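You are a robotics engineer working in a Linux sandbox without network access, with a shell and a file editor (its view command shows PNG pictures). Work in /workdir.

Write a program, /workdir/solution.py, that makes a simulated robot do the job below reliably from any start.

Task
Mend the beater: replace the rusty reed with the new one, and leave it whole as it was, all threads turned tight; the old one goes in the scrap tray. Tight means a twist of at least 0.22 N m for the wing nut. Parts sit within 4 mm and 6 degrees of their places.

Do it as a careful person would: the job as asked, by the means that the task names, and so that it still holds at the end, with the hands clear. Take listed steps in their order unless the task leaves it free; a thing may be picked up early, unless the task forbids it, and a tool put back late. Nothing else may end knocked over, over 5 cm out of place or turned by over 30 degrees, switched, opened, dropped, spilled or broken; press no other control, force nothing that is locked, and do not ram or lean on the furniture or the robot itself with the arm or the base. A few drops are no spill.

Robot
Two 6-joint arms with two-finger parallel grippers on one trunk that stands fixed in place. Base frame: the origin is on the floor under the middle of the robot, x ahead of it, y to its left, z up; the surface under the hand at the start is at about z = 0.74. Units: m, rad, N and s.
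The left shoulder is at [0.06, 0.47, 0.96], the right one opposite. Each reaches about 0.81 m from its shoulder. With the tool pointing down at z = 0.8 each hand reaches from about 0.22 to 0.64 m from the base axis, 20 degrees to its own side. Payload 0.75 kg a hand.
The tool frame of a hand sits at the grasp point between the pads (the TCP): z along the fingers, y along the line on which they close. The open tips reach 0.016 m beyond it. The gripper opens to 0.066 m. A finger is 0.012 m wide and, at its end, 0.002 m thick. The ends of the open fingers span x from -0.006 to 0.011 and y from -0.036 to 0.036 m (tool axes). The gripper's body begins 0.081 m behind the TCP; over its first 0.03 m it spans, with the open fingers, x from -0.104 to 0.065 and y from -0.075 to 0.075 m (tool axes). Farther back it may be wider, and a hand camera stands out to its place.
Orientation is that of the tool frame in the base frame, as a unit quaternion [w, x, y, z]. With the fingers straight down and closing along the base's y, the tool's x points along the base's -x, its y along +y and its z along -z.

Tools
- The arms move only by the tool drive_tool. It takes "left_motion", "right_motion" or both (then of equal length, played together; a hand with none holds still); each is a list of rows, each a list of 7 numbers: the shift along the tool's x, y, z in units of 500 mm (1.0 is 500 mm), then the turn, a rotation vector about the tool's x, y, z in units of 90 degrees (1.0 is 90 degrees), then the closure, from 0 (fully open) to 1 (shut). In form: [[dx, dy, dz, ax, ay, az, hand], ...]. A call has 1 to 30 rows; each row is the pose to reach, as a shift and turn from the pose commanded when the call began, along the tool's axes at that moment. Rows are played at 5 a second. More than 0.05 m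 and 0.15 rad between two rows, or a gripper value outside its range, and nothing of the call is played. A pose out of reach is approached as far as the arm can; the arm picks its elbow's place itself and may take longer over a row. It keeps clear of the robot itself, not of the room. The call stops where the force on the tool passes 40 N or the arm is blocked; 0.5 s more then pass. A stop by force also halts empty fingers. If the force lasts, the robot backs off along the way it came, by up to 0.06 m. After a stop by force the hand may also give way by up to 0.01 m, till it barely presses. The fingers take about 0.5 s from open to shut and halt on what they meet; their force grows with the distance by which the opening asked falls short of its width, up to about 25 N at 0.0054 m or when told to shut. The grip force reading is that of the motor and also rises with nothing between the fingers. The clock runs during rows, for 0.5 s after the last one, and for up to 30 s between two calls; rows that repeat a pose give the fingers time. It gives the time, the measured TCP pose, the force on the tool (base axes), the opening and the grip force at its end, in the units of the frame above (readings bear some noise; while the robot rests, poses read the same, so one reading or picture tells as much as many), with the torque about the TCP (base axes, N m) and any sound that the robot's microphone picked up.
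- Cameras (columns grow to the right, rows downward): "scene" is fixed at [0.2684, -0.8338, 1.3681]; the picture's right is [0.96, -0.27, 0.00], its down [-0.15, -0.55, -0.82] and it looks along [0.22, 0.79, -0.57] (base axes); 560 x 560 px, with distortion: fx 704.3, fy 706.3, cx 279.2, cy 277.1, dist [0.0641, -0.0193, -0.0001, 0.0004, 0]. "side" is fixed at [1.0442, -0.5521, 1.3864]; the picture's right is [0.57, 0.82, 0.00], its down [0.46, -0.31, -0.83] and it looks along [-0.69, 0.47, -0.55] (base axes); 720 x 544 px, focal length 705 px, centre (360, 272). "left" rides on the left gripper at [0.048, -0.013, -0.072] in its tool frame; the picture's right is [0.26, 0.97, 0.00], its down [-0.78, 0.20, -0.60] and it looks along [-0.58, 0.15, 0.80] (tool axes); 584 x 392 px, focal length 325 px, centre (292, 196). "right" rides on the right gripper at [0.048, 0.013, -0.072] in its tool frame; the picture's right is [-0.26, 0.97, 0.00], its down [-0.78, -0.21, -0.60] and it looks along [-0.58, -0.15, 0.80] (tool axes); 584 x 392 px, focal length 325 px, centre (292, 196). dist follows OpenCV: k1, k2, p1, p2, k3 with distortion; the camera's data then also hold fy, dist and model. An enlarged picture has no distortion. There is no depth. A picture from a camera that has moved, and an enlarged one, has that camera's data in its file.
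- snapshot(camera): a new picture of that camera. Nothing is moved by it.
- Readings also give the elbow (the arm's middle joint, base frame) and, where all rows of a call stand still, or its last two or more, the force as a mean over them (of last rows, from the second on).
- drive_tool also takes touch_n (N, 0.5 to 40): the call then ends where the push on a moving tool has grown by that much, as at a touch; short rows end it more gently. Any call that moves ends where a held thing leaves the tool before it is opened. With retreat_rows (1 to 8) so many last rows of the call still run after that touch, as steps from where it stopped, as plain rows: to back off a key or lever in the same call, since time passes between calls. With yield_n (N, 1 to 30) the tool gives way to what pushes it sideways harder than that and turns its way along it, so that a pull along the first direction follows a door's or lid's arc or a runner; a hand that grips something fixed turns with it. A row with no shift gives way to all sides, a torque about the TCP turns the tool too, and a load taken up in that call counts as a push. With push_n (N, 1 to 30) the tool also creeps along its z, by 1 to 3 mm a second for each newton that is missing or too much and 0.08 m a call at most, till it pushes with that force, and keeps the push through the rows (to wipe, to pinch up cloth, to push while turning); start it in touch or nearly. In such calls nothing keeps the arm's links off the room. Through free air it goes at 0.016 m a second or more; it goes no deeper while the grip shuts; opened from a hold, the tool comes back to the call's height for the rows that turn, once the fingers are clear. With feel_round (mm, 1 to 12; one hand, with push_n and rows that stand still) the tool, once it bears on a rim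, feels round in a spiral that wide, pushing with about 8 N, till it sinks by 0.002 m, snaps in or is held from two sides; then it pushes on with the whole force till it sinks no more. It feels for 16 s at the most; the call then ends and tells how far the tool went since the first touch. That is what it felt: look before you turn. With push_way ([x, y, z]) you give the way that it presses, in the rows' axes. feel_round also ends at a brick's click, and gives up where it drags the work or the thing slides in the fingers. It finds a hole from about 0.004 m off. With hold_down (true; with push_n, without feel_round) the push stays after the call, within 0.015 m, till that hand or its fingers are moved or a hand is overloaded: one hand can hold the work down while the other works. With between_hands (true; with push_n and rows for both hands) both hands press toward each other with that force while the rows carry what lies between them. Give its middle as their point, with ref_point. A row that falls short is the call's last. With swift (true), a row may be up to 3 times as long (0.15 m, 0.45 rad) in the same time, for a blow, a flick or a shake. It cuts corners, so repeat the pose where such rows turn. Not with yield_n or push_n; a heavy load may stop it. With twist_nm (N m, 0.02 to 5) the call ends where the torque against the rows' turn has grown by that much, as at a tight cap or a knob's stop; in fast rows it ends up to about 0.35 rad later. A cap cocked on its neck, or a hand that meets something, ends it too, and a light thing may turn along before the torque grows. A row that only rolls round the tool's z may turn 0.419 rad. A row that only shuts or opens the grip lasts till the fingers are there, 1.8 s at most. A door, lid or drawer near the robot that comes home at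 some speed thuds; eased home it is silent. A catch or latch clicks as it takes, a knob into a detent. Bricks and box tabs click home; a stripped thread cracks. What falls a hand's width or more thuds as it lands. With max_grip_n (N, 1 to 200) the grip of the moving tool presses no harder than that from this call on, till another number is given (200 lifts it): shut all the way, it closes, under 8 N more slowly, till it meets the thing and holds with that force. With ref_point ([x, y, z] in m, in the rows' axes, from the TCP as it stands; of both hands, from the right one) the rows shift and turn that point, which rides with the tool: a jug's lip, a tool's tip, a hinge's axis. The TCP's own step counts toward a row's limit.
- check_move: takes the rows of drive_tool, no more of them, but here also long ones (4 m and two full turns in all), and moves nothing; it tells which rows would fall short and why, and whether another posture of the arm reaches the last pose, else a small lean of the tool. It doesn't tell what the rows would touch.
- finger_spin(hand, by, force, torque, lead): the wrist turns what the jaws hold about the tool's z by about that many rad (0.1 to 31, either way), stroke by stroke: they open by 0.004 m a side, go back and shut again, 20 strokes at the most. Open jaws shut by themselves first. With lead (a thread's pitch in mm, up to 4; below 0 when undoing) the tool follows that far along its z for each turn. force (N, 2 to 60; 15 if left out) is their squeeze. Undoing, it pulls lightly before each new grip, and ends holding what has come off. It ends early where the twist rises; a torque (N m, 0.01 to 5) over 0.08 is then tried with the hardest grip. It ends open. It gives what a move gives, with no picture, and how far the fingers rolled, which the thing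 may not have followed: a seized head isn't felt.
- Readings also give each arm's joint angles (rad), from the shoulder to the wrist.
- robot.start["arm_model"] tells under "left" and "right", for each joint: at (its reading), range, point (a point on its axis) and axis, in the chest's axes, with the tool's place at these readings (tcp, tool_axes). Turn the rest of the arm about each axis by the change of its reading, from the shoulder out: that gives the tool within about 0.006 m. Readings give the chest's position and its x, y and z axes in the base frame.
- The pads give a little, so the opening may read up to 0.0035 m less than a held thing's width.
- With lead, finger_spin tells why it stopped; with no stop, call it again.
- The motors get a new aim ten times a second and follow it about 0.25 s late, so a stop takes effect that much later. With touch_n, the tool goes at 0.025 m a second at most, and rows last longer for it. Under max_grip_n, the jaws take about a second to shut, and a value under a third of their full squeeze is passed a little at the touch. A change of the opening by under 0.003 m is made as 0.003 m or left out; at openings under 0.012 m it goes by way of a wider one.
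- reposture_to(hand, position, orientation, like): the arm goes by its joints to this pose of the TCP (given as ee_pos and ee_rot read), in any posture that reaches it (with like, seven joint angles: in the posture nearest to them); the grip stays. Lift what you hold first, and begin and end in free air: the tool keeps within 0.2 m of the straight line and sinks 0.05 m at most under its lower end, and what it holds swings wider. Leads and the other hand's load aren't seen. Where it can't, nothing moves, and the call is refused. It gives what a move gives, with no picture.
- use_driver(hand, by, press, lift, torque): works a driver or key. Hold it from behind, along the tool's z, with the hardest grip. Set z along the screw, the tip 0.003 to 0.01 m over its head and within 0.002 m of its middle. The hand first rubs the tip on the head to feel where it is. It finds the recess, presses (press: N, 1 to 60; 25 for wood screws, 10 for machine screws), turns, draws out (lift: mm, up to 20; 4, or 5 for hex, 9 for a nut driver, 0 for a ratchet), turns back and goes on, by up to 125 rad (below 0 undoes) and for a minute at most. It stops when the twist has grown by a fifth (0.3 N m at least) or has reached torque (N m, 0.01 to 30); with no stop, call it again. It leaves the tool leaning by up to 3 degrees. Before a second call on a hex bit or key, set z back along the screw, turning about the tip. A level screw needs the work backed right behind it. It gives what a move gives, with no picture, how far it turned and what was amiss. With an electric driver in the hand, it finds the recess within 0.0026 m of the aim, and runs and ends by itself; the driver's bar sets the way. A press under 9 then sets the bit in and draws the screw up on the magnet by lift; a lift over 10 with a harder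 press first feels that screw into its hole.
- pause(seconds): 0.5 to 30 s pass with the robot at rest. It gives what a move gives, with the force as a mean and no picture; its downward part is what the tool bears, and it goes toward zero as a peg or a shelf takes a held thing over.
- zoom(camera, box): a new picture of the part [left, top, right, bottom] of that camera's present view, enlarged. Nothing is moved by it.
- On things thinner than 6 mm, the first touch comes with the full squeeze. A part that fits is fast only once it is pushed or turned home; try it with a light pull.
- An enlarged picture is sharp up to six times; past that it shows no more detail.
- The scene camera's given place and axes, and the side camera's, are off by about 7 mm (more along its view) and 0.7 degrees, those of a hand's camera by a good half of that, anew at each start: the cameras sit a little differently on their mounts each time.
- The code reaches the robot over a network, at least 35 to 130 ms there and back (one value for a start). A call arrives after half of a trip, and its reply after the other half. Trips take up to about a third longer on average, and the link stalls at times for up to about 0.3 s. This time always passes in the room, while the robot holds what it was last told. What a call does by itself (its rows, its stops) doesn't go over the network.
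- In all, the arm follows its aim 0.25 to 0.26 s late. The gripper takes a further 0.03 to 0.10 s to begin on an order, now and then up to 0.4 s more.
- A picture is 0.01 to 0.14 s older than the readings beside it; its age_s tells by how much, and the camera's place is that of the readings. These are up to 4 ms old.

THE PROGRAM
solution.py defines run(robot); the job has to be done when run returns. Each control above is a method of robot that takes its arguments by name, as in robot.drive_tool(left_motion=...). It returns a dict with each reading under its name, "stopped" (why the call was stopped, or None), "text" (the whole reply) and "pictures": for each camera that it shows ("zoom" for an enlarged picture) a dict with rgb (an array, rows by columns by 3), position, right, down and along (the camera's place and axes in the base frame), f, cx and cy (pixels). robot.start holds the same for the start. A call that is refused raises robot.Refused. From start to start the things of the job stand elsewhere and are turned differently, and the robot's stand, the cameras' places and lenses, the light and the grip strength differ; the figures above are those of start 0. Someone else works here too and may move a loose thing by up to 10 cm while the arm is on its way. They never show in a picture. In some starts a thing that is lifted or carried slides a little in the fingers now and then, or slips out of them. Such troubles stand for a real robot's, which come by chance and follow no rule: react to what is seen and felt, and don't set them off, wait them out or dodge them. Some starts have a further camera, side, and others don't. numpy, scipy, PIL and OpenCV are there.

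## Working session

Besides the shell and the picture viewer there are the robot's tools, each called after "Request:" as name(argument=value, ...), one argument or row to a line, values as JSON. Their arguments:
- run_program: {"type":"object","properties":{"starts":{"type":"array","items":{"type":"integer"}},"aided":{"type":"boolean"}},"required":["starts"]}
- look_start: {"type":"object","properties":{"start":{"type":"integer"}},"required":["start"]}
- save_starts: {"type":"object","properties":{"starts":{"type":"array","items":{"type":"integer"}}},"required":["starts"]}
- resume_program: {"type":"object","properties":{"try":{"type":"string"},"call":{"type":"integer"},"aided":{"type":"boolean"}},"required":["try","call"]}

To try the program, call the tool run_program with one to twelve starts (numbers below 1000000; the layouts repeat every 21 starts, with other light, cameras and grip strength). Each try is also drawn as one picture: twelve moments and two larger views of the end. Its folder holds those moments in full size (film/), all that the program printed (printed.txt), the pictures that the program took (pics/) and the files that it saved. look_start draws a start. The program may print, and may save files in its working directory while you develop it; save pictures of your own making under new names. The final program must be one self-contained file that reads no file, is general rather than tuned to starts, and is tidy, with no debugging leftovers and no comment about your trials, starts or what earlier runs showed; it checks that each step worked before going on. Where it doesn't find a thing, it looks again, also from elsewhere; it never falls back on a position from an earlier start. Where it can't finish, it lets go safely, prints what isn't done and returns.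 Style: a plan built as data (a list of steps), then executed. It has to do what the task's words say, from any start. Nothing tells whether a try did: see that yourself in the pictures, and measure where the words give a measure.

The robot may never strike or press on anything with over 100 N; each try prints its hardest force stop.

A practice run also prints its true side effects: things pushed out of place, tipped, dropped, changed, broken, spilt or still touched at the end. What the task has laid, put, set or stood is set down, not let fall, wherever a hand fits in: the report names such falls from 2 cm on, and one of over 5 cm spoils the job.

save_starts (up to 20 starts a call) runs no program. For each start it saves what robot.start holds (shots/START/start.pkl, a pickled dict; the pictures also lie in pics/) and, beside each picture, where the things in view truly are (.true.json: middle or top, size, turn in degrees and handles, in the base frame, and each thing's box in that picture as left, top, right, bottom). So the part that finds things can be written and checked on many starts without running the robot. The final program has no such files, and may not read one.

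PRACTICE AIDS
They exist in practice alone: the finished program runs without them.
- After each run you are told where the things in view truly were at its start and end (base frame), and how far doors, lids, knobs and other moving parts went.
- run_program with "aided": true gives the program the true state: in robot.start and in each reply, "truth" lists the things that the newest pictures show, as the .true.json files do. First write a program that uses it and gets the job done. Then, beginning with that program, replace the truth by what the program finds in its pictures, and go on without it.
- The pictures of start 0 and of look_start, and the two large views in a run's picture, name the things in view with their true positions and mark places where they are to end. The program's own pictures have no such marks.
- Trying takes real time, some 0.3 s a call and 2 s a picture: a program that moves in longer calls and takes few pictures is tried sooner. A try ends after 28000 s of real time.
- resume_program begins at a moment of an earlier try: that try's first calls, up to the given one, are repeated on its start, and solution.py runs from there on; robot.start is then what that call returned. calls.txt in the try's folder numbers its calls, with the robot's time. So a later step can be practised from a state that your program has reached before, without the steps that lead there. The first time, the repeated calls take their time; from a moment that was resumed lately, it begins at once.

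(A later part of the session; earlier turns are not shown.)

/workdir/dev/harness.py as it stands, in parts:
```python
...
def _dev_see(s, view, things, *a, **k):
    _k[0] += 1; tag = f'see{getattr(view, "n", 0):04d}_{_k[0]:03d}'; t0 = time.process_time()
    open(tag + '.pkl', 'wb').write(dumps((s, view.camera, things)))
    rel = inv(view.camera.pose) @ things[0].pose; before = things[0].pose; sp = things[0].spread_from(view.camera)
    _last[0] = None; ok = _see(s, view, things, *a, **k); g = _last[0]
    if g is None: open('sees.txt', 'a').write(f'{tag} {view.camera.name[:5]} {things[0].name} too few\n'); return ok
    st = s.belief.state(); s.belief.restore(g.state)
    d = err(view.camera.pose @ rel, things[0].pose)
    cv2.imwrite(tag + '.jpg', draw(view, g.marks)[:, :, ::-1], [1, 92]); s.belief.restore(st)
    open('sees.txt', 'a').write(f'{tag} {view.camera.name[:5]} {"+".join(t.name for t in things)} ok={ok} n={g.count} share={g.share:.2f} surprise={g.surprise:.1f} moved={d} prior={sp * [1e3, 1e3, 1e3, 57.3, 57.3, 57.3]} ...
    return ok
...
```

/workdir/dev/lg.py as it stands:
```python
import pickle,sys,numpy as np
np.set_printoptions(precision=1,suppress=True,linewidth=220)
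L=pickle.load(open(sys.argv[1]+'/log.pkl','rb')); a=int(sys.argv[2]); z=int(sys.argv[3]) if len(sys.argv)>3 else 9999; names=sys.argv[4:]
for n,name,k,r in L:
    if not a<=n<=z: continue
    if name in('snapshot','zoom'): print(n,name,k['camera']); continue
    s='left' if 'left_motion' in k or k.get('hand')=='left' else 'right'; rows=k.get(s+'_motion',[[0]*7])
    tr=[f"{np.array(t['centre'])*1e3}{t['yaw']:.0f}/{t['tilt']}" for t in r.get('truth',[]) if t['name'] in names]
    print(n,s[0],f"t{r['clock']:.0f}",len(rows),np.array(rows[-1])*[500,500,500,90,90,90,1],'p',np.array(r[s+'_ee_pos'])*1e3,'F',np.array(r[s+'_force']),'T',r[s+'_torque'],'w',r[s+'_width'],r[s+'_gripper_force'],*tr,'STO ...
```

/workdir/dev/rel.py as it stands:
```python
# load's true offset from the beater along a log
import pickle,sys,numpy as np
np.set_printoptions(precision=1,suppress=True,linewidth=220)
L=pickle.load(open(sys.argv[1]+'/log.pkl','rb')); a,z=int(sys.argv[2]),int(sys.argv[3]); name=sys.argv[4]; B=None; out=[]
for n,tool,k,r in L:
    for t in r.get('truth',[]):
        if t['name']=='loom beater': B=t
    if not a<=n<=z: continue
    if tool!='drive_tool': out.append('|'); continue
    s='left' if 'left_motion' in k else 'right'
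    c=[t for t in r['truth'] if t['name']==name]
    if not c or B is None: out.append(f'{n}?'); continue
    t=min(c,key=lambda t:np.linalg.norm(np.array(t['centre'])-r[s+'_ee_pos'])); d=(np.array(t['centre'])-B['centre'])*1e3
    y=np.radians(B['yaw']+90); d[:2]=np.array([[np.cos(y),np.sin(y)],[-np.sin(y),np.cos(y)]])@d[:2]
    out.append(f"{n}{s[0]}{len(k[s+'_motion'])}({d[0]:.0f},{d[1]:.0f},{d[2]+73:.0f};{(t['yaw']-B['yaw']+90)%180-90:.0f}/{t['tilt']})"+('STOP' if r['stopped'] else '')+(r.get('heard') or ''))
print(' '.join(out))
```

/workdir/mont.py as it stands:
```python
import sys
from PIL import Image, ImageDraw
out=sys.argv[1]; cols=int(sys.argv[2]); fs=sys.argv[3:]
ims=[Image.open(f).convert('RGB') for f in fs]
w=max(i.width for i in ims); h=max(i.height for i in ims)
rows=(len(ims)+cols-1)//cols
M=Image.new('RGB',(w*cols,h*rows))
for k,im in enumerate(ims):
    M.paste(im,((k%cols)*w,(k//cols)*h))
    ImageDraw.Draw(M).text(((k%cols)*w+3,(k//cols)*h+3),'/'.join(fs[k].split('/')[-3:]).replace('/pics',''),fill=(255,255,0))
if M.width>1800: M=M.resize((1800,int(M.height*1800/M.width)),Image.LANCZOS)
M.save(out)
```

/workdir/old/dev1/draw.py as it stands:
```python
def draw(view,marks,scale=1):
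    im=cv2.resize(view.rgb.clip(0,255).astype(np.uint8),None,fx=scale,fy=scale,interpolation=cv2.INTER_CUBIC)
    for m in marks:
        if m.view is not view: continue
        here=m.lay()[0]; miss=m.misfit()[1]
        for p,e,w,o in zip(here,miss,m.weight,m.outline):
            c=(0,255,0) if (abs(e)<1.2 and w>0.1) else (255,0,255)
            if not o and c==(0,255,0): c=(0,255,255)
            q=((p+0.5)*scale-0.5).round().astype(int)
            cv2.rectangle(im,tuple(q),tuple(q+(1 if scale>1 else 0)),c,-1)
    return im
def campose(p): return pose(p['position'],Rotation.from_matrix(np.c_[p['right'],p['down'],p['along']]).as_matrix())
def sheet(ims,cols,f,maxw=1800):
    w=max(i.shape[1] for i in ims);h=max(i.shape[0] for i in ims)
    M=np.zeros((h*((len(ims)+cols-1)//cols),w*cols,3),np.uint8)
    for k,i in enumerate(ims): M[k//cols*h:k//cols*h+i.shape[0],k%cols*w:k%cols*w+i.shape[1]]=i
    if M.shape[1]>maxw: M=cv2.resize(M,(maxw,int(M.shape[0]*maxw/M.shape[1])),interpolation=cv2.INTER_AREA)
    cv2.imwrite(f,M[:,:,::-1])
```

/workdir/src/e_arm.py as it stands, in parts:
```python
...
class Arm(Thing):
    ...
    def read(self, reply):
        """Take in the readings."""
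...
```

View /tmp/m.png

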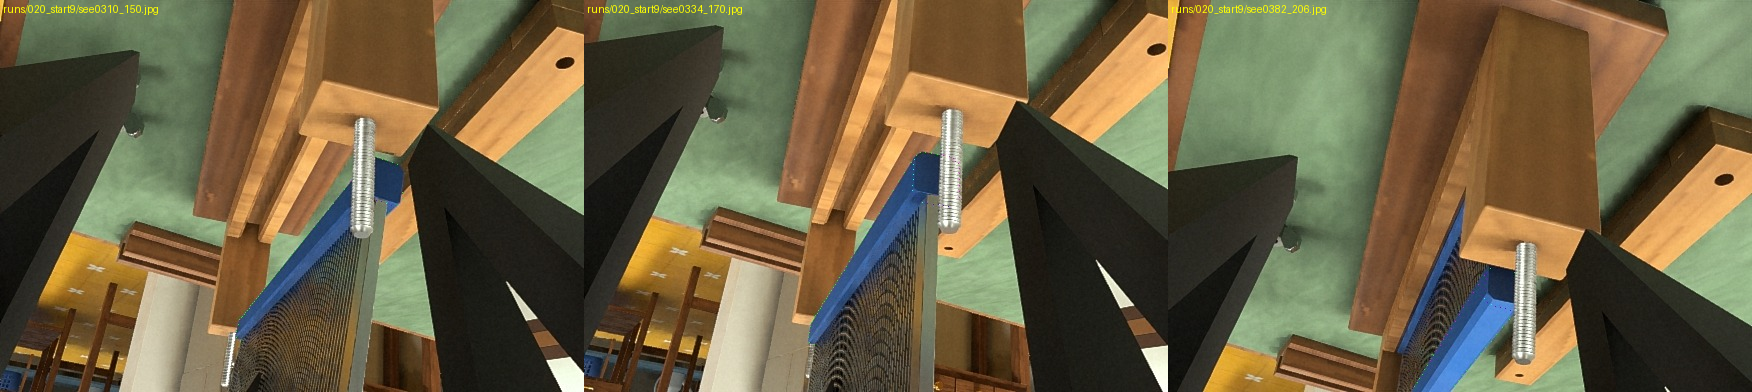

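```bash
cd /workdir; python dev/rel.py runs/020_start4 228 281 'new reed'; grep -E "see0(2[3-7][0-9])" runs/020_start4/sees.txt | grep -v "right beater" | sed 's/surprise/s/; s/prior=.*//; s/  */ /g' | cut -c4-125 | head -24; ls runs/020_start4/see02[3-6]*.jpg | tr '\n' ' ' | sed 's/runs.020_start4.//g'
```

```text
| 229r6(95,-206,55;-90/0) | 231r2(95,-206,55;-90/0) 232r2(95,-206,55;-90/0) 233r4(95,-206,55;-90/1) 234r8(95,-207,95;-90/0) | 236r21(-48,1,172;-1/5) | 238r8(0,-6,163;0/6) 239l16(0,-5,163;0/6) 240r3(-2,-1,155;0/6) | | 243r9(-3,8,165;0/5) 244r9(-2,6,163;0/5) | | 247r9(-3,7,163;1/5) | | 250r6(-2,7,152;0/6) | | 253r13(3,5,118;2/22) | | 256r2(-0,5,116;2/21) 257r2(-0,5,116;2/21) 258r2(-0,4,116;2/22) 259r2(-0,4,115;2/22) | | 262r4(-2,2,120;1/18) 263r2(4,1,122;4/18)STOP 264r2(7,2,122;4/18) 265r2(10,2,123;6/18)STOP | | 268r3(-6,2,137;0/11) 269r3(-6,2,137;0/11) 270r3(-6,2,136;0/11)STOP 271r3(-6,-1,133;0/12)STOP | | 274r3(-20,-0,115;1/10)STOP 275r3(-28,-17,107;-2/7) 276r3(-65,-69,69;-5/6) 277r4(-148,-160,55;-5/13) 278r6(-146,-162,53;-6/12) | | 281l3(-146,-163,52;-6/12)
0230_085 right new reed+reed block ok=True n=218 share=0.91 s=0.5 moved=[ 0.03 -0.14 0.09 0. 0. 0.04] 
0235_086 right reed block ok=True n=49 share=0.76 s=0.2 moved=[-0.04 -0.56 -0.05 -0.02 0.01 -0.02] 
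0235_087 right new reed ok=True n=62 share=1.00 s=5.9 moved=[ 0.79 -6.5 5.75 -4.73 -0.73 0.33] 
0237_089 right new reed ok=True n=61 share=0.93 s=0.1 moved=[ 0.09 -0.51 -0.24 -0.52 -0.01 -0.12] 
0241_091 right new reed ok=True n=61 share=0.92 s=0.1 moved=[ 0.06 -0.22 -0.16 -0.19 -0.01 -0.1 ] 
0242_092 left beater ok=True n=187 share=0.82 s=5.3 moved=[ 4.15 -2.82 5.68 -0.32 -0.69 -0.18] 
0242_093 left new reed ok=True n=84 share=0.99 s=18.1 moved=[-1.02 -7.23 -8.49 -0.73 0.32 -0.53] 
0245_095 right new reed ok=True n=48 share=0.94 s=2.2 moved=[ 0.56 -0.28 0.09 -0.01 -0.17 0.12] 
0246_096 left beater ok=True n=173 share=0.86 s=3.2 moved=[-0.1 0.8 -0.41 0.02 0.02 0.05] 
0246_097 left new reed ok=True n=88 share=0.97 s=4.4 moved=[-0.43 -0.28 -0.87 0. 0.12 -0.13] 
0248_099 right new reed ok=True n=48 share=0.92 s=0.3 moved=[ 0.21 -0.12 0.04 0.01 -0.14 0.11] 
0249_100 left beater ok=True n=176 share=0.84 s=1.5 moved=[ 0.36 -0.41 0.11 -0. -0.04 -0.1 ] 
0249_101 left new reed ok=True n=88 share=1.00 s=1.4 moved=[-0.14 -0.46 0.15 -0.07 0.06 -0.17] 
0251_103 right new reed ok=True n=48 share=0.92 s=0.1 moved=[-0.06 -0.18 0.41 -0.13 0.03 0.12] 
0252_104 left beater ok=True n=178 share=0.86 s=0.2 moved=[ 0.13 0.02 0.05 -0.01 -0.02 -0.02] 
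0252_105 left new reed ok=True n=105 share=0.85 s=2.4 moved=[ 0.06 3.31 -0.12 2.43 -0.05 -0.07] 
0254_107 right new reed ok=True n=46 share=0.89 s=0.7 moved=[-0.4 0.49 0.03 -0.05 0.26 -0.22] 
0255_108 left beater ok=False n=217 share=0.73 s=1.3 moved=[ 0.53 4.77 -0. -0.02 0. 0.13] 
0260_110 right new reed ok=True n=43 share=0.86 s=5.6 moved=[ 4.16 -0.59 16.1 -1.32 -2.08 0.9 ] 
0261_111 left beater ok=True n=215 share=0.79 s=1.8 moved=[ 0.85 4.85 0.18 -0.02 -0.01 0.15] 
0261_112 left new reed ok=True n=73 share=0.91 s=14.6 moved=[ 0.15 32.24 11.47 21.75 1. -2.79] 
0266_114 right new reed ok=True n=43 share=0.86 s=5.2 moved=[ 1.46 -0.97 0.6 -0.29 -0.96 0.69] 
0267_115 left beater ok=True n=221 share=0.95 s=1.4 moved=[ 0.08 -2.93 0.2 -0.04 -0.01 0.23] 
0267_116 left new reed ok=True n=84 share=1.00 s=6.1 moved=[ 0.08 1.14 1.12 12.75 0.5 -2.51] 
see0230_085.jpg see0235_086.jpg see0235_087.jpg see0237_088.jpg see0237_089.jpg see0241_090.jpg see0241_091.jpg see0242_092.jpg see0242_093.jpg see0245_094.jpg see0245_095.jpg see0246_096.jpg see0246_097.jpg see0248_098.jpg see0248_099.jpg see0249_100.jpg see0249_101.jpg see0251_102.jpg see0251_103.jpg see0252_104.jpg see0252_105.jpg see0254_106.jpg see0254_107.jpg see0255_108.jpg see0260_109.jpg see0260_110.jpg see0261_111.jpg see0261_112.jpg see0266_113.jpg see0266_114.jpg see0267_115.jpg see0267_116.jpg 
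```

```bash
cd /workdir; cd runs/020_start4; grep -E "see_load|shut_on" trace.txt | sed -n '/new reed/,$p' | head -8; cd ../..; python mont.py /tmp/m.png 2 runs/020_start4/see0235_087.jpg runs/020_start4/see0242_093.jpg runs/020_start4/see0249_101.jpg runs/020_start4/see0255_108.jpg
```

```text
233 shut_on right new reed w0.0066
235 see_load True w0.0066 [   2.88   -6.5    62.85 -125.18 -124.35   -5.75]
237 see_load True w0.0066 [   3.38   -6.63   63.08 -124.76 -124.25   -5.21]
241 see_load True w0.0066 [   3.59   -6.71   63.23 -124.55 -124.26   -5.02]
242 see_load True w0.0066 [  10.28   -6.7    70.87 -123.85 -124.66   -4.01]
245 see_load True w0.0066 [  10.54   -7.26   70.72 -123.88 -124.44   -4.18]
246 see_load True w0.0066 [  10.84   -7.25   71.2  -123.79 -124.62   -4.17]
248 see_load True w0.0066 [  10.95   -7.46   71.15 -123.84 -124.43   -4.33]
```

View /tmp/m.png

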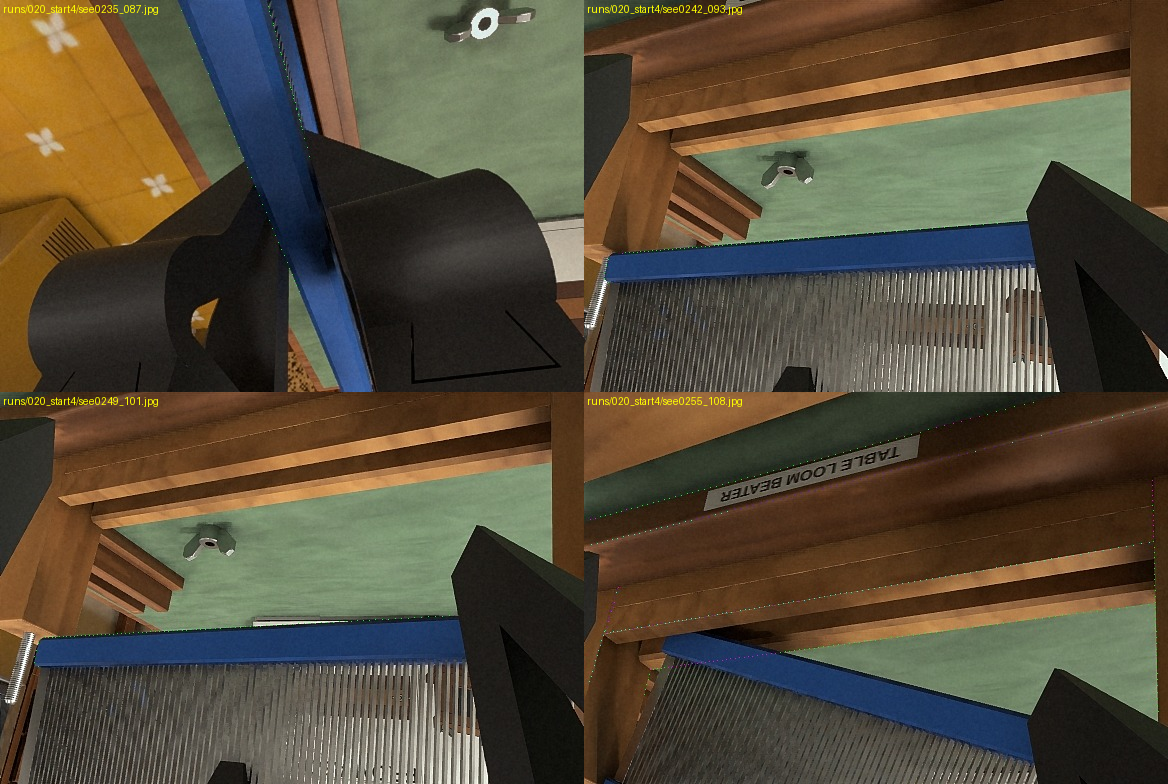

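```bash
cd /workdir; cat dev/draw.py; python - <<'E'
import cv2,numpy as np,glob
ims=[cv2.resize(cv2.imread(f)[0:260,200:400],None,fx=3,fy=3,interpolation=cv2.INTER_CUBIC) for f in ['runs/020_start4/see0235_087.jpg','runs/020_start4/see0248_099.jpg','runs/020_start3/see0234_092.jpg']]
cv2.imwrite('/tmp/m.png',(255*(np.hstack(ims)/255)**.7).astype(np.uint8))
E
for s in 0 2 3 9 18; do awk '/shut_on/{if(l)print n,l; n=$3" "$4" "$5; f=1} /see_load/{ $2="";$3=""; if(f){printf "%s -> ", $0; f=0}; l=$0} END{print n,l}' runs/020_start$s/trace.txt | grep -E "new reed" | sed 's/  */ /g'; done
```

```text
def draw(view,marks,scale=1,im=None):
    if im is None: im=cv2.resize(view.rgb.clip(0,255).astype(np.uint8),None,fx=scale,fy=scale,interpolation=cv2.INTER_CUBIC)
    for m in marks:
        here=m.lay()[0]; miss=m.misfit()[0]
        for p,e,w,o,pm in zip(here,miss,m.worth,m.outline,m.per_mm):
            c=(0,255,0) if (abs(e)<max(1.2,.5*pm) and w>0.15) else (255,0,255)
            if not o: c=(0,255,255) if c==(0,255,0) else (120,0,255)
            q=((p+0.5)*scale-0.5).round().astype(int)
            cv2.rectangle(im,tuple(int(a) for a in q),tuple(int(a) for a in q+(1 if scale>1 else 0)),c,-1)
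    return im
def campose(p): return pose(p['position'],Rotation.from_matrix(np.c_[p['right'],p['down'],p['along']]).as_matrix())
def sheet(ims,cols,f,maxw=1800):
    w=max(i.shape[1] for i in ims);h=max(i.shape[0] for i in ims)
    M=np.zeros((h*((len(ims)+cols-1)//cols),w*cols,3),np.uint8)
    for k,i in enumerate(ims): M[k//cols*h:k//cols*h+i.shape[0],k%cols*w:k%cols*w+i.shape[1]]=i
    if M.shape[1]>maxw: M=cv2.resize(M,(maxw,int(M.shape[0]*maxw/M.shape[1])),interpolation=cv2.INTER_AREA)
    cv2.imwrite(f,M[:,:,::-1])
223 w0.0065 [ 2.48 0.43 67.63 126.77 127.14 -0.24] -> right new reed 249 w0.0065 [ 2.71 0.42 68.2 125.62 126.3 1.79]
221 w0.0067 [ 3.44 -0.21 67.69 -127.18 -127.12 0.18] -> right new reed 265 w0.0059 [ 1.48 -0.27 64.17 126.86 127.32 0.84]
232 w0.0072 [ 1.61 0.52 73.49 117.2 -117.02 -18.38] -> right new reed 287 w0.0072 [ 11.43 1.39 71.72 113.71 -112.93 -23.14]
225 w0.0065 [ 4.67 0.86 68.37 -127.04 -127.06 2.44] -> right new reed 377 w0.0065 [ 12.77 1.01 66.64 -125.65 -125.26 5.9 ]
396 w0.0065 [ 3.62 3.54 68.51 125.71 -125.51 2.82] -> right new reed 398 w0.0065 [ 3.87 3.67 68.33 125.56 -125.37 2.55]
221 w0.007 [ -3.83 -0.61 72.63 -120.13 -120.4 13.5 ] -> right new reed 249 w0.007 [ -5.88 -0.35 72.3 -120.75 -120.86 12.91]
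```

View /tmp/m.png

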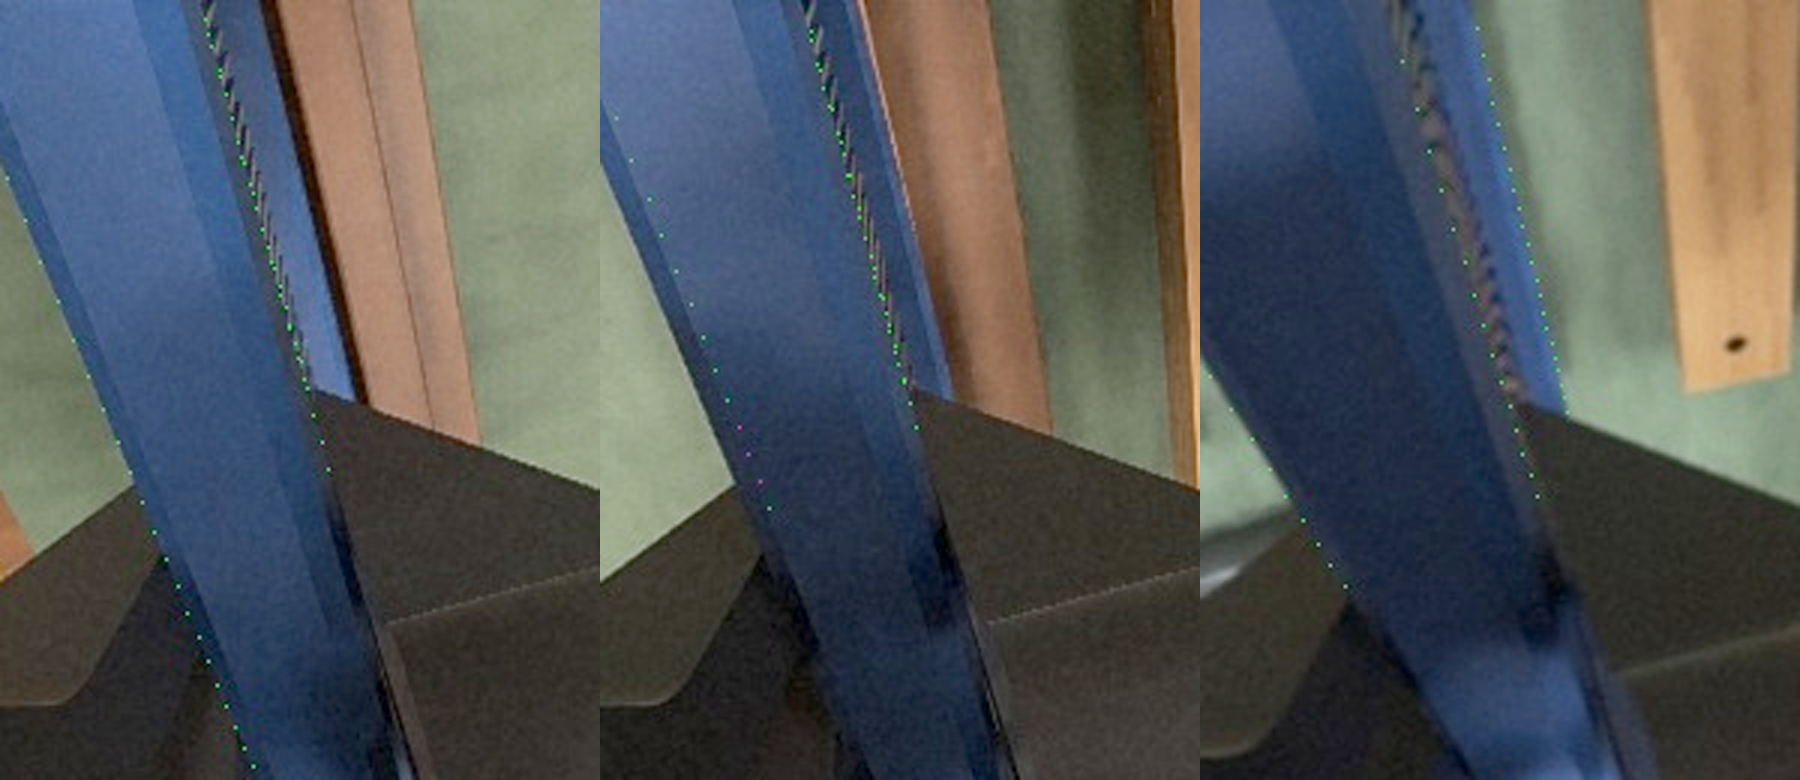

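```bash
cd /workdir; f(){ grep -E "see0($2)" runs/020_start$1/sees.txt | sed 's/surprise/s/; s/prior=.*//; s/  */ /g' | cut -c4-125; }; f 7 '20[27]'; f 2 '41[38]'; f 3 '297|541'; python dev/lg.py runs/020_start2 410 419 'wing nut' | cut -c1-12,60-250 | sed 's/ F .* w / /; s/  */ /g'; python dev/lg.py runs/020_start18 350 360 'wing nut' | sed 's/ F .* w / /; s/  */ /g';python dev/lg.py runs/020_start14 214 219 'rusty reed' 'scrap tray' 'loom beater' | sed 's/ T .* w / /; s/  */ /g'; python mont.py /tmp/m.png 3 $(ls runs/020_start7/see0202*.jpg | tail -1) $(ls runs/020_start2/see0413*.jpg | tail -1) $(ls runs/020_start2/see0418*.jpg | tail -1) runs/020_start18/v036[23].png runs/020_start14/v0217.png
```

```text
0413_189 left left nut ok=True n=41 share=0.93 s=5.4 moved=[10.33 49.67 0.13 0.01 -0.02 0.8 ] 
0418_190 left left nut ok=False n=44 share=0.50 s=3.8 moved=[12.14 39.76 0.05 0. -0.02 3.04] 
0297_141 left cap ok=True n=96 share=1.00 s=10.4 moved=[ 9.98 70.22 -0.08 0.02 0.01 -0.07] 
0541_251 left beater+cap ok=True n=190 share=0.91 s=4.9 moved=[-6.41 -4.69 0.55 -0.12 0.02 -0.27] 
410 snapshot
411 r t1092 0.2] p [ 305. -378. 1103.6] 0.0529 0.1 [291. 78. 750.]-90/0 [ 352. -243. 885.]178/0 
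412 l t1095 0.2] p [291.4 77.1 834.2] 0.056 0.0 [296. 104. 751.]-91/0 [ 352. -243. 885.]178/0 
413 snapshot
414 l t1098 834.1] 0.056 0.0 [308. 167. 750.]-86/0 [ 352. -243. 885.]178/0 
415 l t1100 [292.1 76.3 890.4] 0.056 0.1 [308. 167. 750.]-86/0 [ 352. -243. 885.]178/0 
416 r t1103 2 1102.7] 0.056 0.1 [308. 167. 750.]-86/0 [ 352. -243. 885.]178/0 
417 l t1104 123.2 839.9] 0.056 0.1 [308. 167. 750.]-86/0 [ 352. -243. 885.]178/0 
418 snapshot
419 l t1108 840.1] 0.056 0.1 [308. 167. 750.]-86/0 [ 352. -243. 885.]178/0 
350 zoom left
351 r t920 9 [-3.4 1.6 7.9 1.8 4.4 1. 0.6] p [ 406. -136.3 900.8] 0.0355 32.1 [349. 182. 750.]-1/0 [ 405. -135. 898.]-88/15 
352 r t922 9 [-0.9 0.2 2.9 -0.1 -0.2 0.1 0.6] p [ 406.5 -138.3 896.6] 0.0355 32.2 [349. 182. 750.]-1/0 [ 405. -138. 894.]-88/14 
353 r t925 9 [-0.1 -0.9 -1. -0. 0.2 -0. 0.6] p [ 405.9 -137.9 899.7] 0.0355 32.6 [349. 182. 750.]-1/0 [ 405. -137. 897.]-88/14 
354 r t927 9 [-0.4 -0.8 1.2 0.2 -0.3 0.1 0.6] p [ 406.8 -138.4 896.2] 0.0352 31.8 [349. 182. 750.]-1/0 [ 405. -137. 894.]-89/13 
355 r t930 9 [-0.3 -1. -1.4 0.1 0. -0.1 0.6] p [ 405.6 -135.2 900.2] 0.0352 32.5 [349. 182. 750.]-1/0 [ 404. -135. 898.]-88/13 
356 snapshot right
357 zoom left
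358 r t941 9 [-0.4 1.4 2.9 -0. -0.2 -0.1 0.6] p [ 406.3 -135.8 899.6] 0.0352 32.0 [349. 182. 750.]-1/0 [ 404. -135. 897.]-89/12 
359 r t943 9 [-0.9 0.8 2.1 -0.4 -0. 0.1 0.6] p [ 405.3 -137. 894. ] 0.0285 0.0 [349. 182. 750.]-1/0 [ 400. -134. 891.]-150/64 STOP 
360 l t945 3 [0. 0. 0. 0. 0. 0. 0.2] p [332.6 -41.7 968.8] 0.056 0.0 [349. 182. 750.]-1/0 [ 400. -134. 891.]-150/64 
214 l t530 4 [0. 0. 0. 0. 0. 0. 1.] p [358.9 -89.1 838.4] F [-8.4 11.7 0.1] 0.0078 33.0 [ 353. -152. 815.]-97/0 [ 353. -154. 813.]-97/0 [516. 128. 752.]-71/0 
215 l t536 25 [ 49.9 46.9 -107.6 0.2 1. 0.3 1. ] p [313.3 -83.4 939.9] F [ 9.3 -15.6 -1.4] 0.0073 33.2 [ 313. -121. 891.]-98/32 [ 353. -153. 813.]-97/0 [516. 128. 752.]-71/0 
216 snapshot left
217 l t547 30 [ -67.2 -86.2 -107.5 -18. -29.3 150.7 1. ] p [ 386.7 -2.5 1012.7] F [ 5. -14.8 3.6] 0.0076 33.1 [394. 3. 948.]100/73 [ 379. -103. 813.]-108/0 [526. 142. 752.]-73/0 
218 l t552 21 [ 73. 35.4 171.7 -4. 15.7 96.7 1. ] p [483.4 67.1 905.7] F [-0.3 0.3 1.4] 0.0035 33.4 [494. 70. 862.]4/66 [554. 169. 752.]-75/0 [427. -78. 813.]-126/0 STOP 
219 l t554 3 [0. 0. 0. 0. 0. 0. 0.4] p [483.2 66.9 905.7] F [-1. 0.8 -0.7] 0.0405 0.1 [494. 70. 862.]5/66 [554. 169. 752.]-75/0 [427. -78. 813.]-126/0 ls: cannot access 'runs/020_start7/see0202*.jpg': No such file or directory
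Traceback (most recent call last):
  File "/workdir/mont.py", line 4, in <module>
    ims=[Image.open(f).convert('RGB') for f in fs]
         ~~~~~~~~~~^^^
FileNotFoundError: [Errno 2] No such file or directory: 'runs/020_start14/v0217.png'
```

View /tmp/m.png

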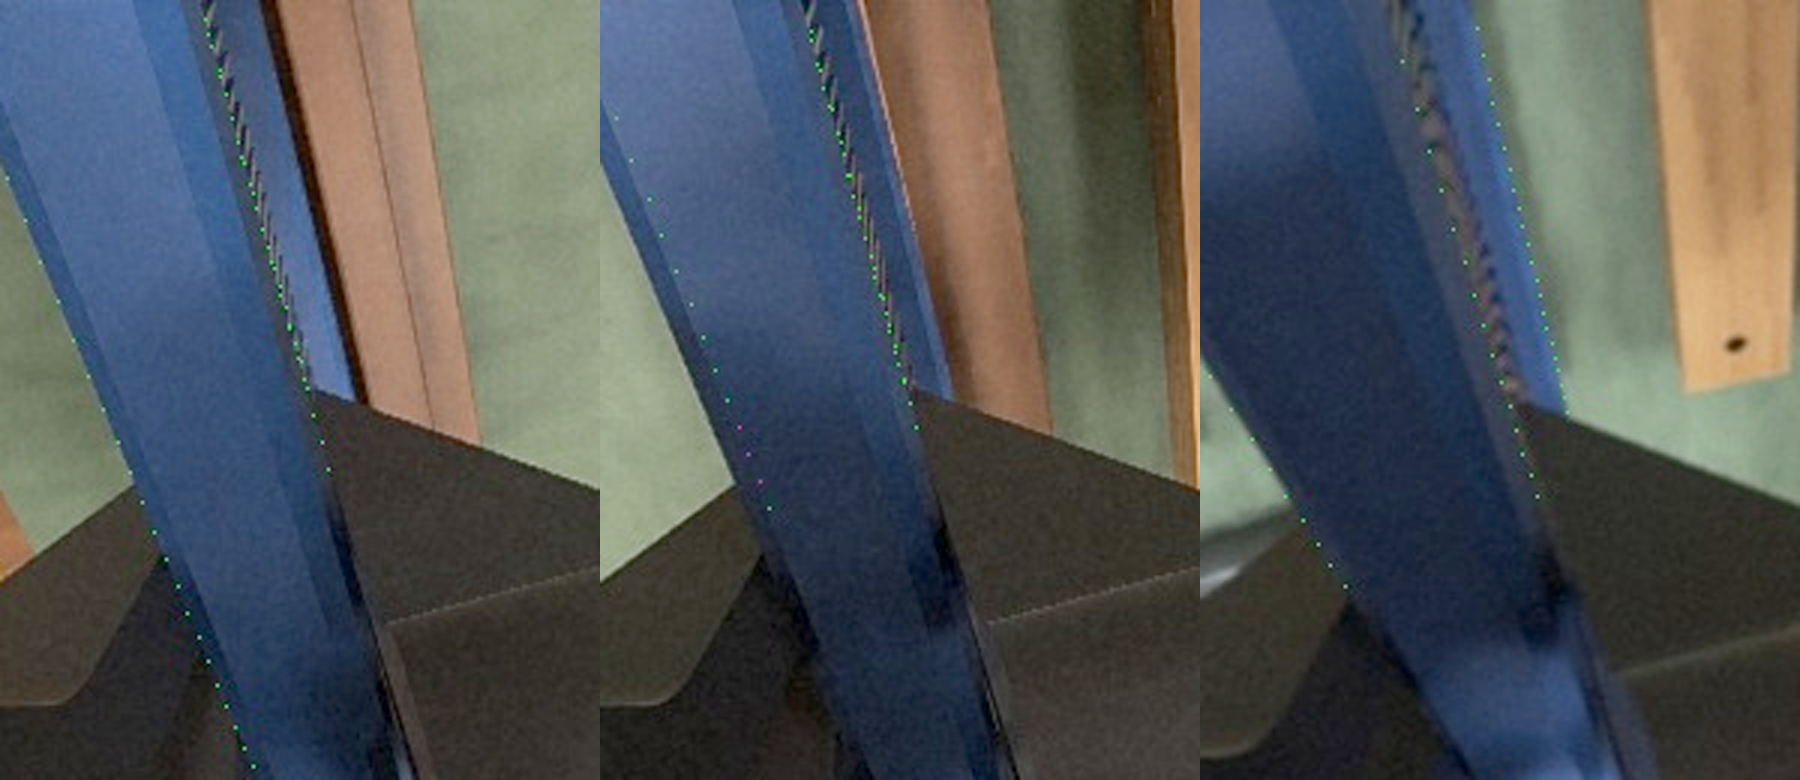

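```bash
cd /workdir; f(){ grep -E "see0($2)" runs/020_start$1/sees.txt | sed 's/surprise/s/; s/prior=.*//; s/  */ /g' | cut -c4-125; }; f 14 '216'; sed -n '/^\[10\]/,$p' runs/020_start18/trace.txt | grep -E "see_load|shut_on" | sed 's/  */ /g' | awk 'NR<5||NR%3==0'; python dev/rel.py runs/020_start18 318 360 'wing nut';  python mont.py /tmp/m.png 3 runs/020_start7/v0202.png $(ls runs/020_start2/see0418*.jpg | tail -1) $(ls runs/020_start14/see0216*.jpg | tail -1) $(ls runs/020_start18/see032[0-9]*.jpg | sed -n '1p;3p;5p')
```

```text
0216_077 left beater ok=True n=63 share=0.95 s=0.5 moved=[ 0.34 0.17 -0.34 0.03 0.04 0.18] 
0216_078 left rusty reed ok=True n=43 share=0.84 s=4.5 moved=[-2.54 0.28 0.02 0.39 3.17 1.28] 
319 shut_on right right nut w0.0378
321 see_load True w0.0378 [ 0.15 -1.11 17.19 -178.08 1.04 -1.19]
323 see_load True w0.0378 [ 0.08 -1.31 17.42 -177.68 0.91 -1.14]
327 see_load True w0.0378 [ -0. -1.36 17.5 -177.57 1.01 -1.19]
332 see_load True w0.0378 [ 0.07 -1.51 17.19 -176.62 0.28 -1.84]
336 see_load False w0.0355 [ 2.51 -1.59 5.4 -173.72 1.99 -20.44]
344 see_load True w0.0355 [ -2.45 -0.36 13.84 -171.8 1.69 -15.32]
350 see_load False w0.0355 [ 1.16 -2.2 6.95 -173.27 3.21 -21.35]
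| 319r4(-163,-129,11;-2/3) 320r7(-162,-128,41;-2/4) | 322r17(1,-129,181;0/2) | 324r2(2,-131,181;0/1) 325l14(2,-131,181;0/1) 326r5(3,-130,164;0/2) | | 329r9(1,-128,161;0/2) 330r9(0,-130,160;1/2) 331r9(2,-129,160;1/2) | | 334r6(2,-131,157;1/13) | | 337r8(-1,-131,154;2/14) | | 340r9(1,-124,162;2/11) 341r9(4,-128,158;2/10) 342r9(3,-128,161;2/10) 343r9(5,-127,159;2/11) | | 346r9(-1,-127,162;1/10) 347r9(1,-128,162;2/10) 348r9(0,-126,163;1/10) | | 351r9(-1,-128,158;2/15) 352r9(-1,-131,154;2/14) 353r9(-1,-130,157;2/14) 354r9(-1,-130,154;1/13) 355r9(-2,-128,158;2/13) | | 358r9(-2,-128,157;1/12) 359r9(-6,-127,151;-60/64)STOP 360l3(-6,-127,151;-60/64)
```

View /tmp/m.png

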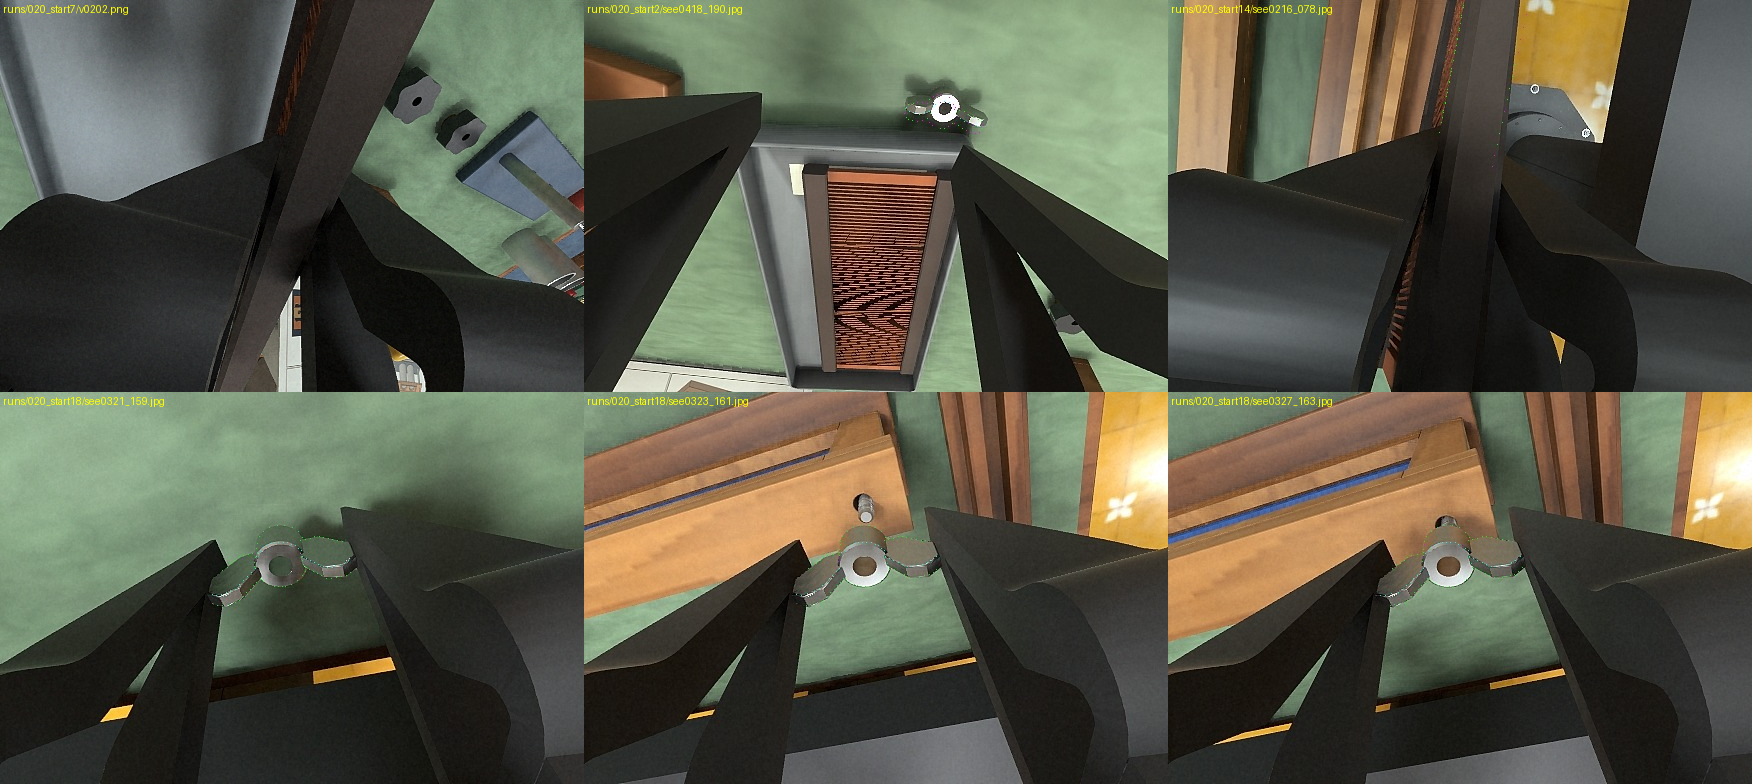

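```bash
cd /workdir; python dev/lg.py runs/020_start18 329 337 'wing nut' 'loom beater' | sed 's/\[349. 182. 750.\]-1.0//; s/  */ /g'; grep -E "see033[2-6]" runs/020_start18/sees.txt | sed 's/surprise/s/; s/prior=.*//; s/  */ /g' | cut -c4-125; grep " align" runs/020_start18/trace.txt | tail -2; python mont.py /tmp/m.png 2 runs/020_start18/see0332_*.jpg runs/020_start18/see0333_*.jpg; for s in 0 2 3; do echo start $s; for n in $(grep -E "^[0-9]+ align \[ *[-0-9.]+ +[-0-9.]+ +[-0-9.]+ *\]" runs/020_start$s/trace.txt | cut -d' ' -f1); do grep "^$n align" runs/020_start$s/trace.txt; python dev/rel.py runs/020_start$s $((n-2)) $((n+6)) 'wing nut'; done; done
```

```text
329 r t851 9 [-1.5 -0.5 3.4 -1.3 0.8 -0.9 0.6] p [ 407.5 -136.2 908. ] F [1.8 1. 3. ] T [-0.08, 0.17, -0.01] w 0.0378 33.0 [ 407. -135. 901.]-90/2 [406. -7. 813.]-90/0 
330 r t853 9 [ 0.3 0.8 1. -0.3 -0.1 -0.3 0.6] p [ 406.3 -137. 907.1] F [1.1 0.9 3.5] T [-0.08, 0.17, 0.0] w 0.0378 33.0 [ 406. -137. 900.]-89/2 [406. -7. 813.]-90/0 
331 r t856 9 [ 1.2 0.1 0.1 0. -0. 0.2 0.6] p [ 408.5 -136.7 906.4] F [1.1 1.8 3.9] T [-0.09, 0.2, -0.03] w 0.0378 32.6 [ 408. -136. 900.]-89/2 [406. -7. 813.]-90/0 
332 snapshot right
333 zoom left
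334 r t864 6 [-0.4 -1. 9.9 0. -0. -0.1 0.6] p [ 409.7 -139.3 899.1] F [ 0.6 -0.9 8. ] T [-0.1, 0.18, -0.06] w 0.0355 26.7 [ 408. -138. 897.]-89/13 [406. -7. 813.]-90/0 
335 snapshot right
336 zoom left
337 r t874 8 [ -2.3 -0.3 -13.8 -1.2 12.9 1.9 0.6] p [ 406.1 -138.6 897.2] F [ 5.7 4.5 -2. ] T [0.1, -0.12, 0.06] w 0.0355 33.1 [ 405. -138. 894.]-88/14 [406. -7. 813.]-90/0 
0332_166 right beater+cap ok=True n=105 share=0.98 s=0.8 moved=[ 0.23 -0.35 -0. -0.05 -0.05 -0.01] 
0332_167 right right nut ok=True n=69 share=0.97 s=2.3 moved=[ 0.44 0.06 -0.37 -0.01 -0.33 0.11] 
0333_168 left beater+cap ok=True n=105 share=0.96 s=1.4 moved=[ 0.3 -0.17 0.22 -0.03 -0.02 0.01] 
0333_169 left right nut ok=True n=50 share=0.84 s=3.5 moved=[ 0.1 -0.15 0.4 0.46 0.12 -0.31] 
0335_170 right beater+cap ok=True n=109 share=0.94 s=0.6 moved=[ 0.13 0.38 0.17 0.03 -0.02 -0.08] 
0335_171 right right nut ok=True n=79 share=0.85 s=6.6 moved=[ 2.04 0.83 11.68 1.26 12.1 1.06] 
0336_172 left beater+cap ok=True n=107 share=0.83 s=0.8 moved=[-0.31 0.11 -0.12 0. 0.04 0.02] 
0336_173 left right nut ok=False n=25 share=0.48 s=0.4 moved=[ 0.13 -0.04 0.35 -0.03 0.12 0.01] 
303 align [-0.17  0.18  0.83  0.33  0.18  0.14]
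333 align [ 0.89  0.48 -0.62]
start 0
310 align [-0.29  0.72  0.06]
308r9(-1,-128,162;0/1) | | 311r6(-1,-128,152;0/1) | | 314r3(-0,-129,151;0/0) 315r3(-1,-128,151;0/0) 316r7(-1,-128,151;0/0)
391 align [-0.15 -0.48  0.45]
389l9(2,130,161;-1/1) | | 392l6(1,130,151;-1/0) | | 395l2(1,130,151;-1/0) 396l3(1,130,151;-1/0) 397l7(1,130,151;-1/0)
start 2
338 align [ 0.84  0.1  -0.51]
336r9(1,-128,161;0/2) | | 339r6(1,-129,151;0/0) | | 342r2(1,-129,151;0/0) 343r3(1,-129,151;0/0) 344r7(1,-129,151;0/0)
start 3
359 align [0.36 0.27 1.31]
357r9(0,-129,162;0/2) | | 360r6(0,-129,152;0/1) | | 363r3(0,-129,151;0/0) 364r3(0,-129,151;0/0) 365r7(0,-129,151;0/0)
456 align [-0.96  0.05 -0.74]
454l9(-1,130,161;0/1) | | 457l6(-1,129,151;0/0) | | 460l2(-1,129,151;0/0) 461l3(-1,129,151;0/0) 462l7(-1,129,151;0/0)
```

View /tmp/m.png

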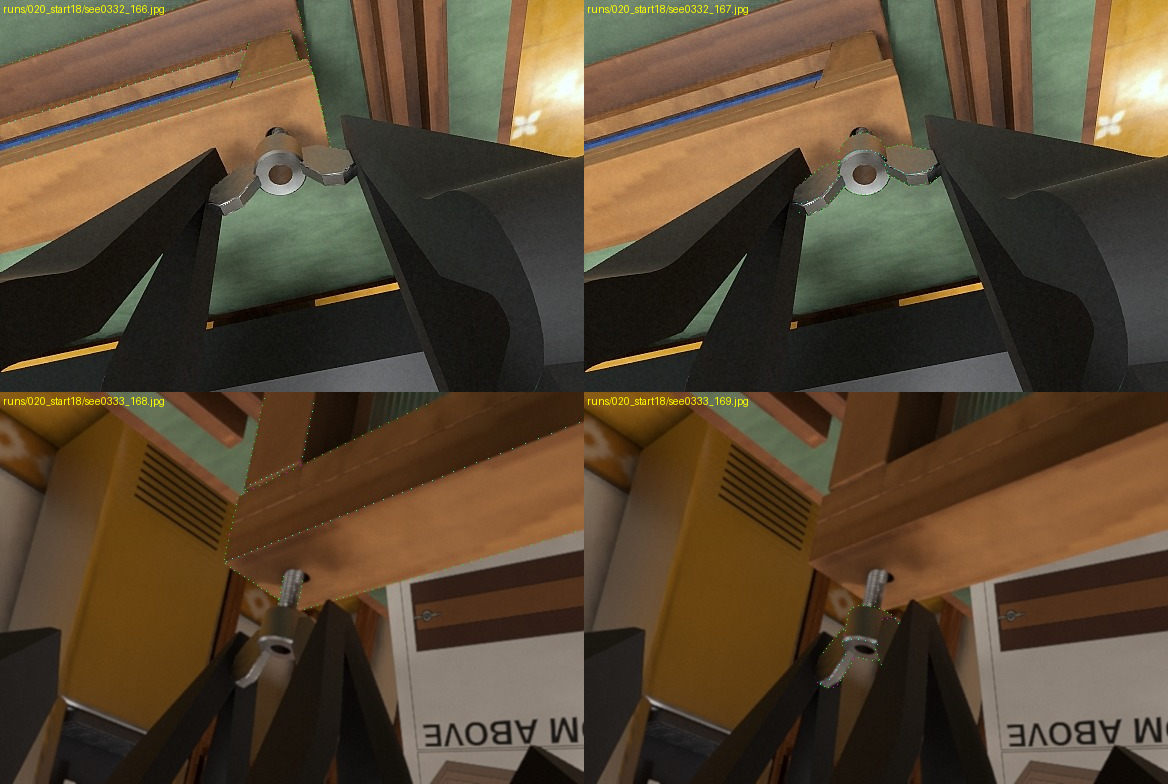

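```bash
cd /workdir; python - <<'E'
import glob,re,collections,numpy as np
for d in sorted(glob.glob('runs/020*')):
    t=open(d+'/trace.txt').read()
    by=collections.defaultdict(list)
    for z,w in re.findall(r'stroke z([\d.]+) j\S+ T\S+ w([\d.]+)',t): by[int(round(float(z)))].append(float(w)*1e3)
    print(d[9:],' '.join(f'{k}:{np.min(v):.1f}-{np.max(v):.1f}' for k,v in sorted(by.items()) if k in(135,137,139,140,141)),'|',' '.join(f'{float(w)*1e3:.1f}@{z}' for w,z in re.findall(r'shut_on \w+ \w+ nut w([\d.]+)\n(?:.*\n)?.*?see_load \w+ w\S+ \[ *\S+ +\S+ +(\S+)',t)))
E
grep -B14 -A3 "^52[45] STOP" runs/020_start3/trace.txt | cut -c1-70 | tail -16; for s in 0 2 3; do grep -E "stroke" runs/020_start$s/trace.txt | awk '$3<"z135.5"{printf "%s ", $5}'; echo; done
```

```text
start0 135:39.0-39.0 137:39.0-39.0 139:39.0-39.0 140:37.4-39.0 141:37.2-39.0 | 39.0@21.2 37.2@15.83 37.2@17.19 36.9@15.99
start14 135:38.9-38.9 137:38.9-38.9 139:36.7-37.0 140:36.7-38.9 141:36.5-38.1 | 38.9@21.21 37.8@17.61
start18 135:38.7-38.7 137:38.7-39.0 139:39.0-39.0 140:36.5-39.0 141:36.2-39.0 | 38.1@17.84 38.1@18.27 37.8@17.42
start2 135:38.9-39.2 137:38.9-39.2 139:38.9-38.9 140:37.2-39.2 141:38.9-38.9 | 38.9@21.76 38.9@19.86 37.2@16.86
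start3 135:31.2-39.2 137:38.8-39.2 139:38.8-39.2 140:37.2-39.2 141:38.4-39.2 | 38.4@18.39 39.2@20.19 37.2@17.22 37.2@17.39
start4 135:38.8-38.8 137:38.8-38.8 139:36.7-38.8 140:36.4-38.8 141:36.7-38.8 | 38.8@19.37 37.8@17.7
start7 135:39.0-39.0 137:39.0-39.0 139:39.0-39.0 140:37.4-39.0 141:37.0-39.0 | 38.4@17.98 39.0@19.04
start9 135:38.9-38.9 137:38.9-39.2 139:36.7-39.2 140:36.7-38.9 141:37.4-39.2 | 37.4@16.65 37.4@16.96
507 stroke z134.71 j1.82 T0.10 w0.0392 
514 STOP drive_tool stopped in row 8 (left hand): the torque grew by t
514 stroke z134.70 j-0.92 T-0.15 w0.0392 STOP
515 stroke z134.70 j-0.90 T0.20 w0.0392 
516 stroke z134.70 j-0.85 T0.32 w0.0392 
517 stroke z134.70 j-0.80 T0.34 w0.0392 
518 stroke z134.70 j-0.74 T0.33 w0.0392 
519 stroke z134.70 j-0.69 T0.35 w0.0392 
520 stroke z134.70 j-0.61 T0.25 w0.0388 
521 stroke z134.70 j-0.56 T0.34 w0.0388 
522 stroke z134.70 j-0.49 T0.21 w0.0384 
523 stroke z134.70 j-0.42 T0.13 w0.0376 
524 STOP drive_tool stopped in row 3 (left hand): the held thing left 
524 stroke z134.70 j-0.34 T-0.01 w0.0312 STOP
525 stroke z134.70 j-0.37 T-0.01 w0.0312 
[12] put the beater back in its place call 528 t 1388
T-0.03 T0.03 T0.03 T-0.01 T-0.14 T0.21 T0.23 T0.27 T0.29 T0.34 T0.38 T0.09 T0.05 T0.05 T-0.18 T0.19 T0.25 T0.24 T0.31 T0.36 T0.40 T0.07 
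T-0.02 T-0.02 T0.08 T-0.01 T0.05 T-0.21 T0.23 T0.31 T0.34 T0.38 T0.08 
T-0.04 T-0.07 T0.04 T-0.17 T0.20 T0.24 T0.31 T0.31 T0.32 T0.42 T-0.00 T0.11 T0.10 T-0.15 T0.20 T0.32 T0.34 T0.33 T0.35 T0.25 T0.34 T0.21 T0.13 T-0.01 T-0.01 
```

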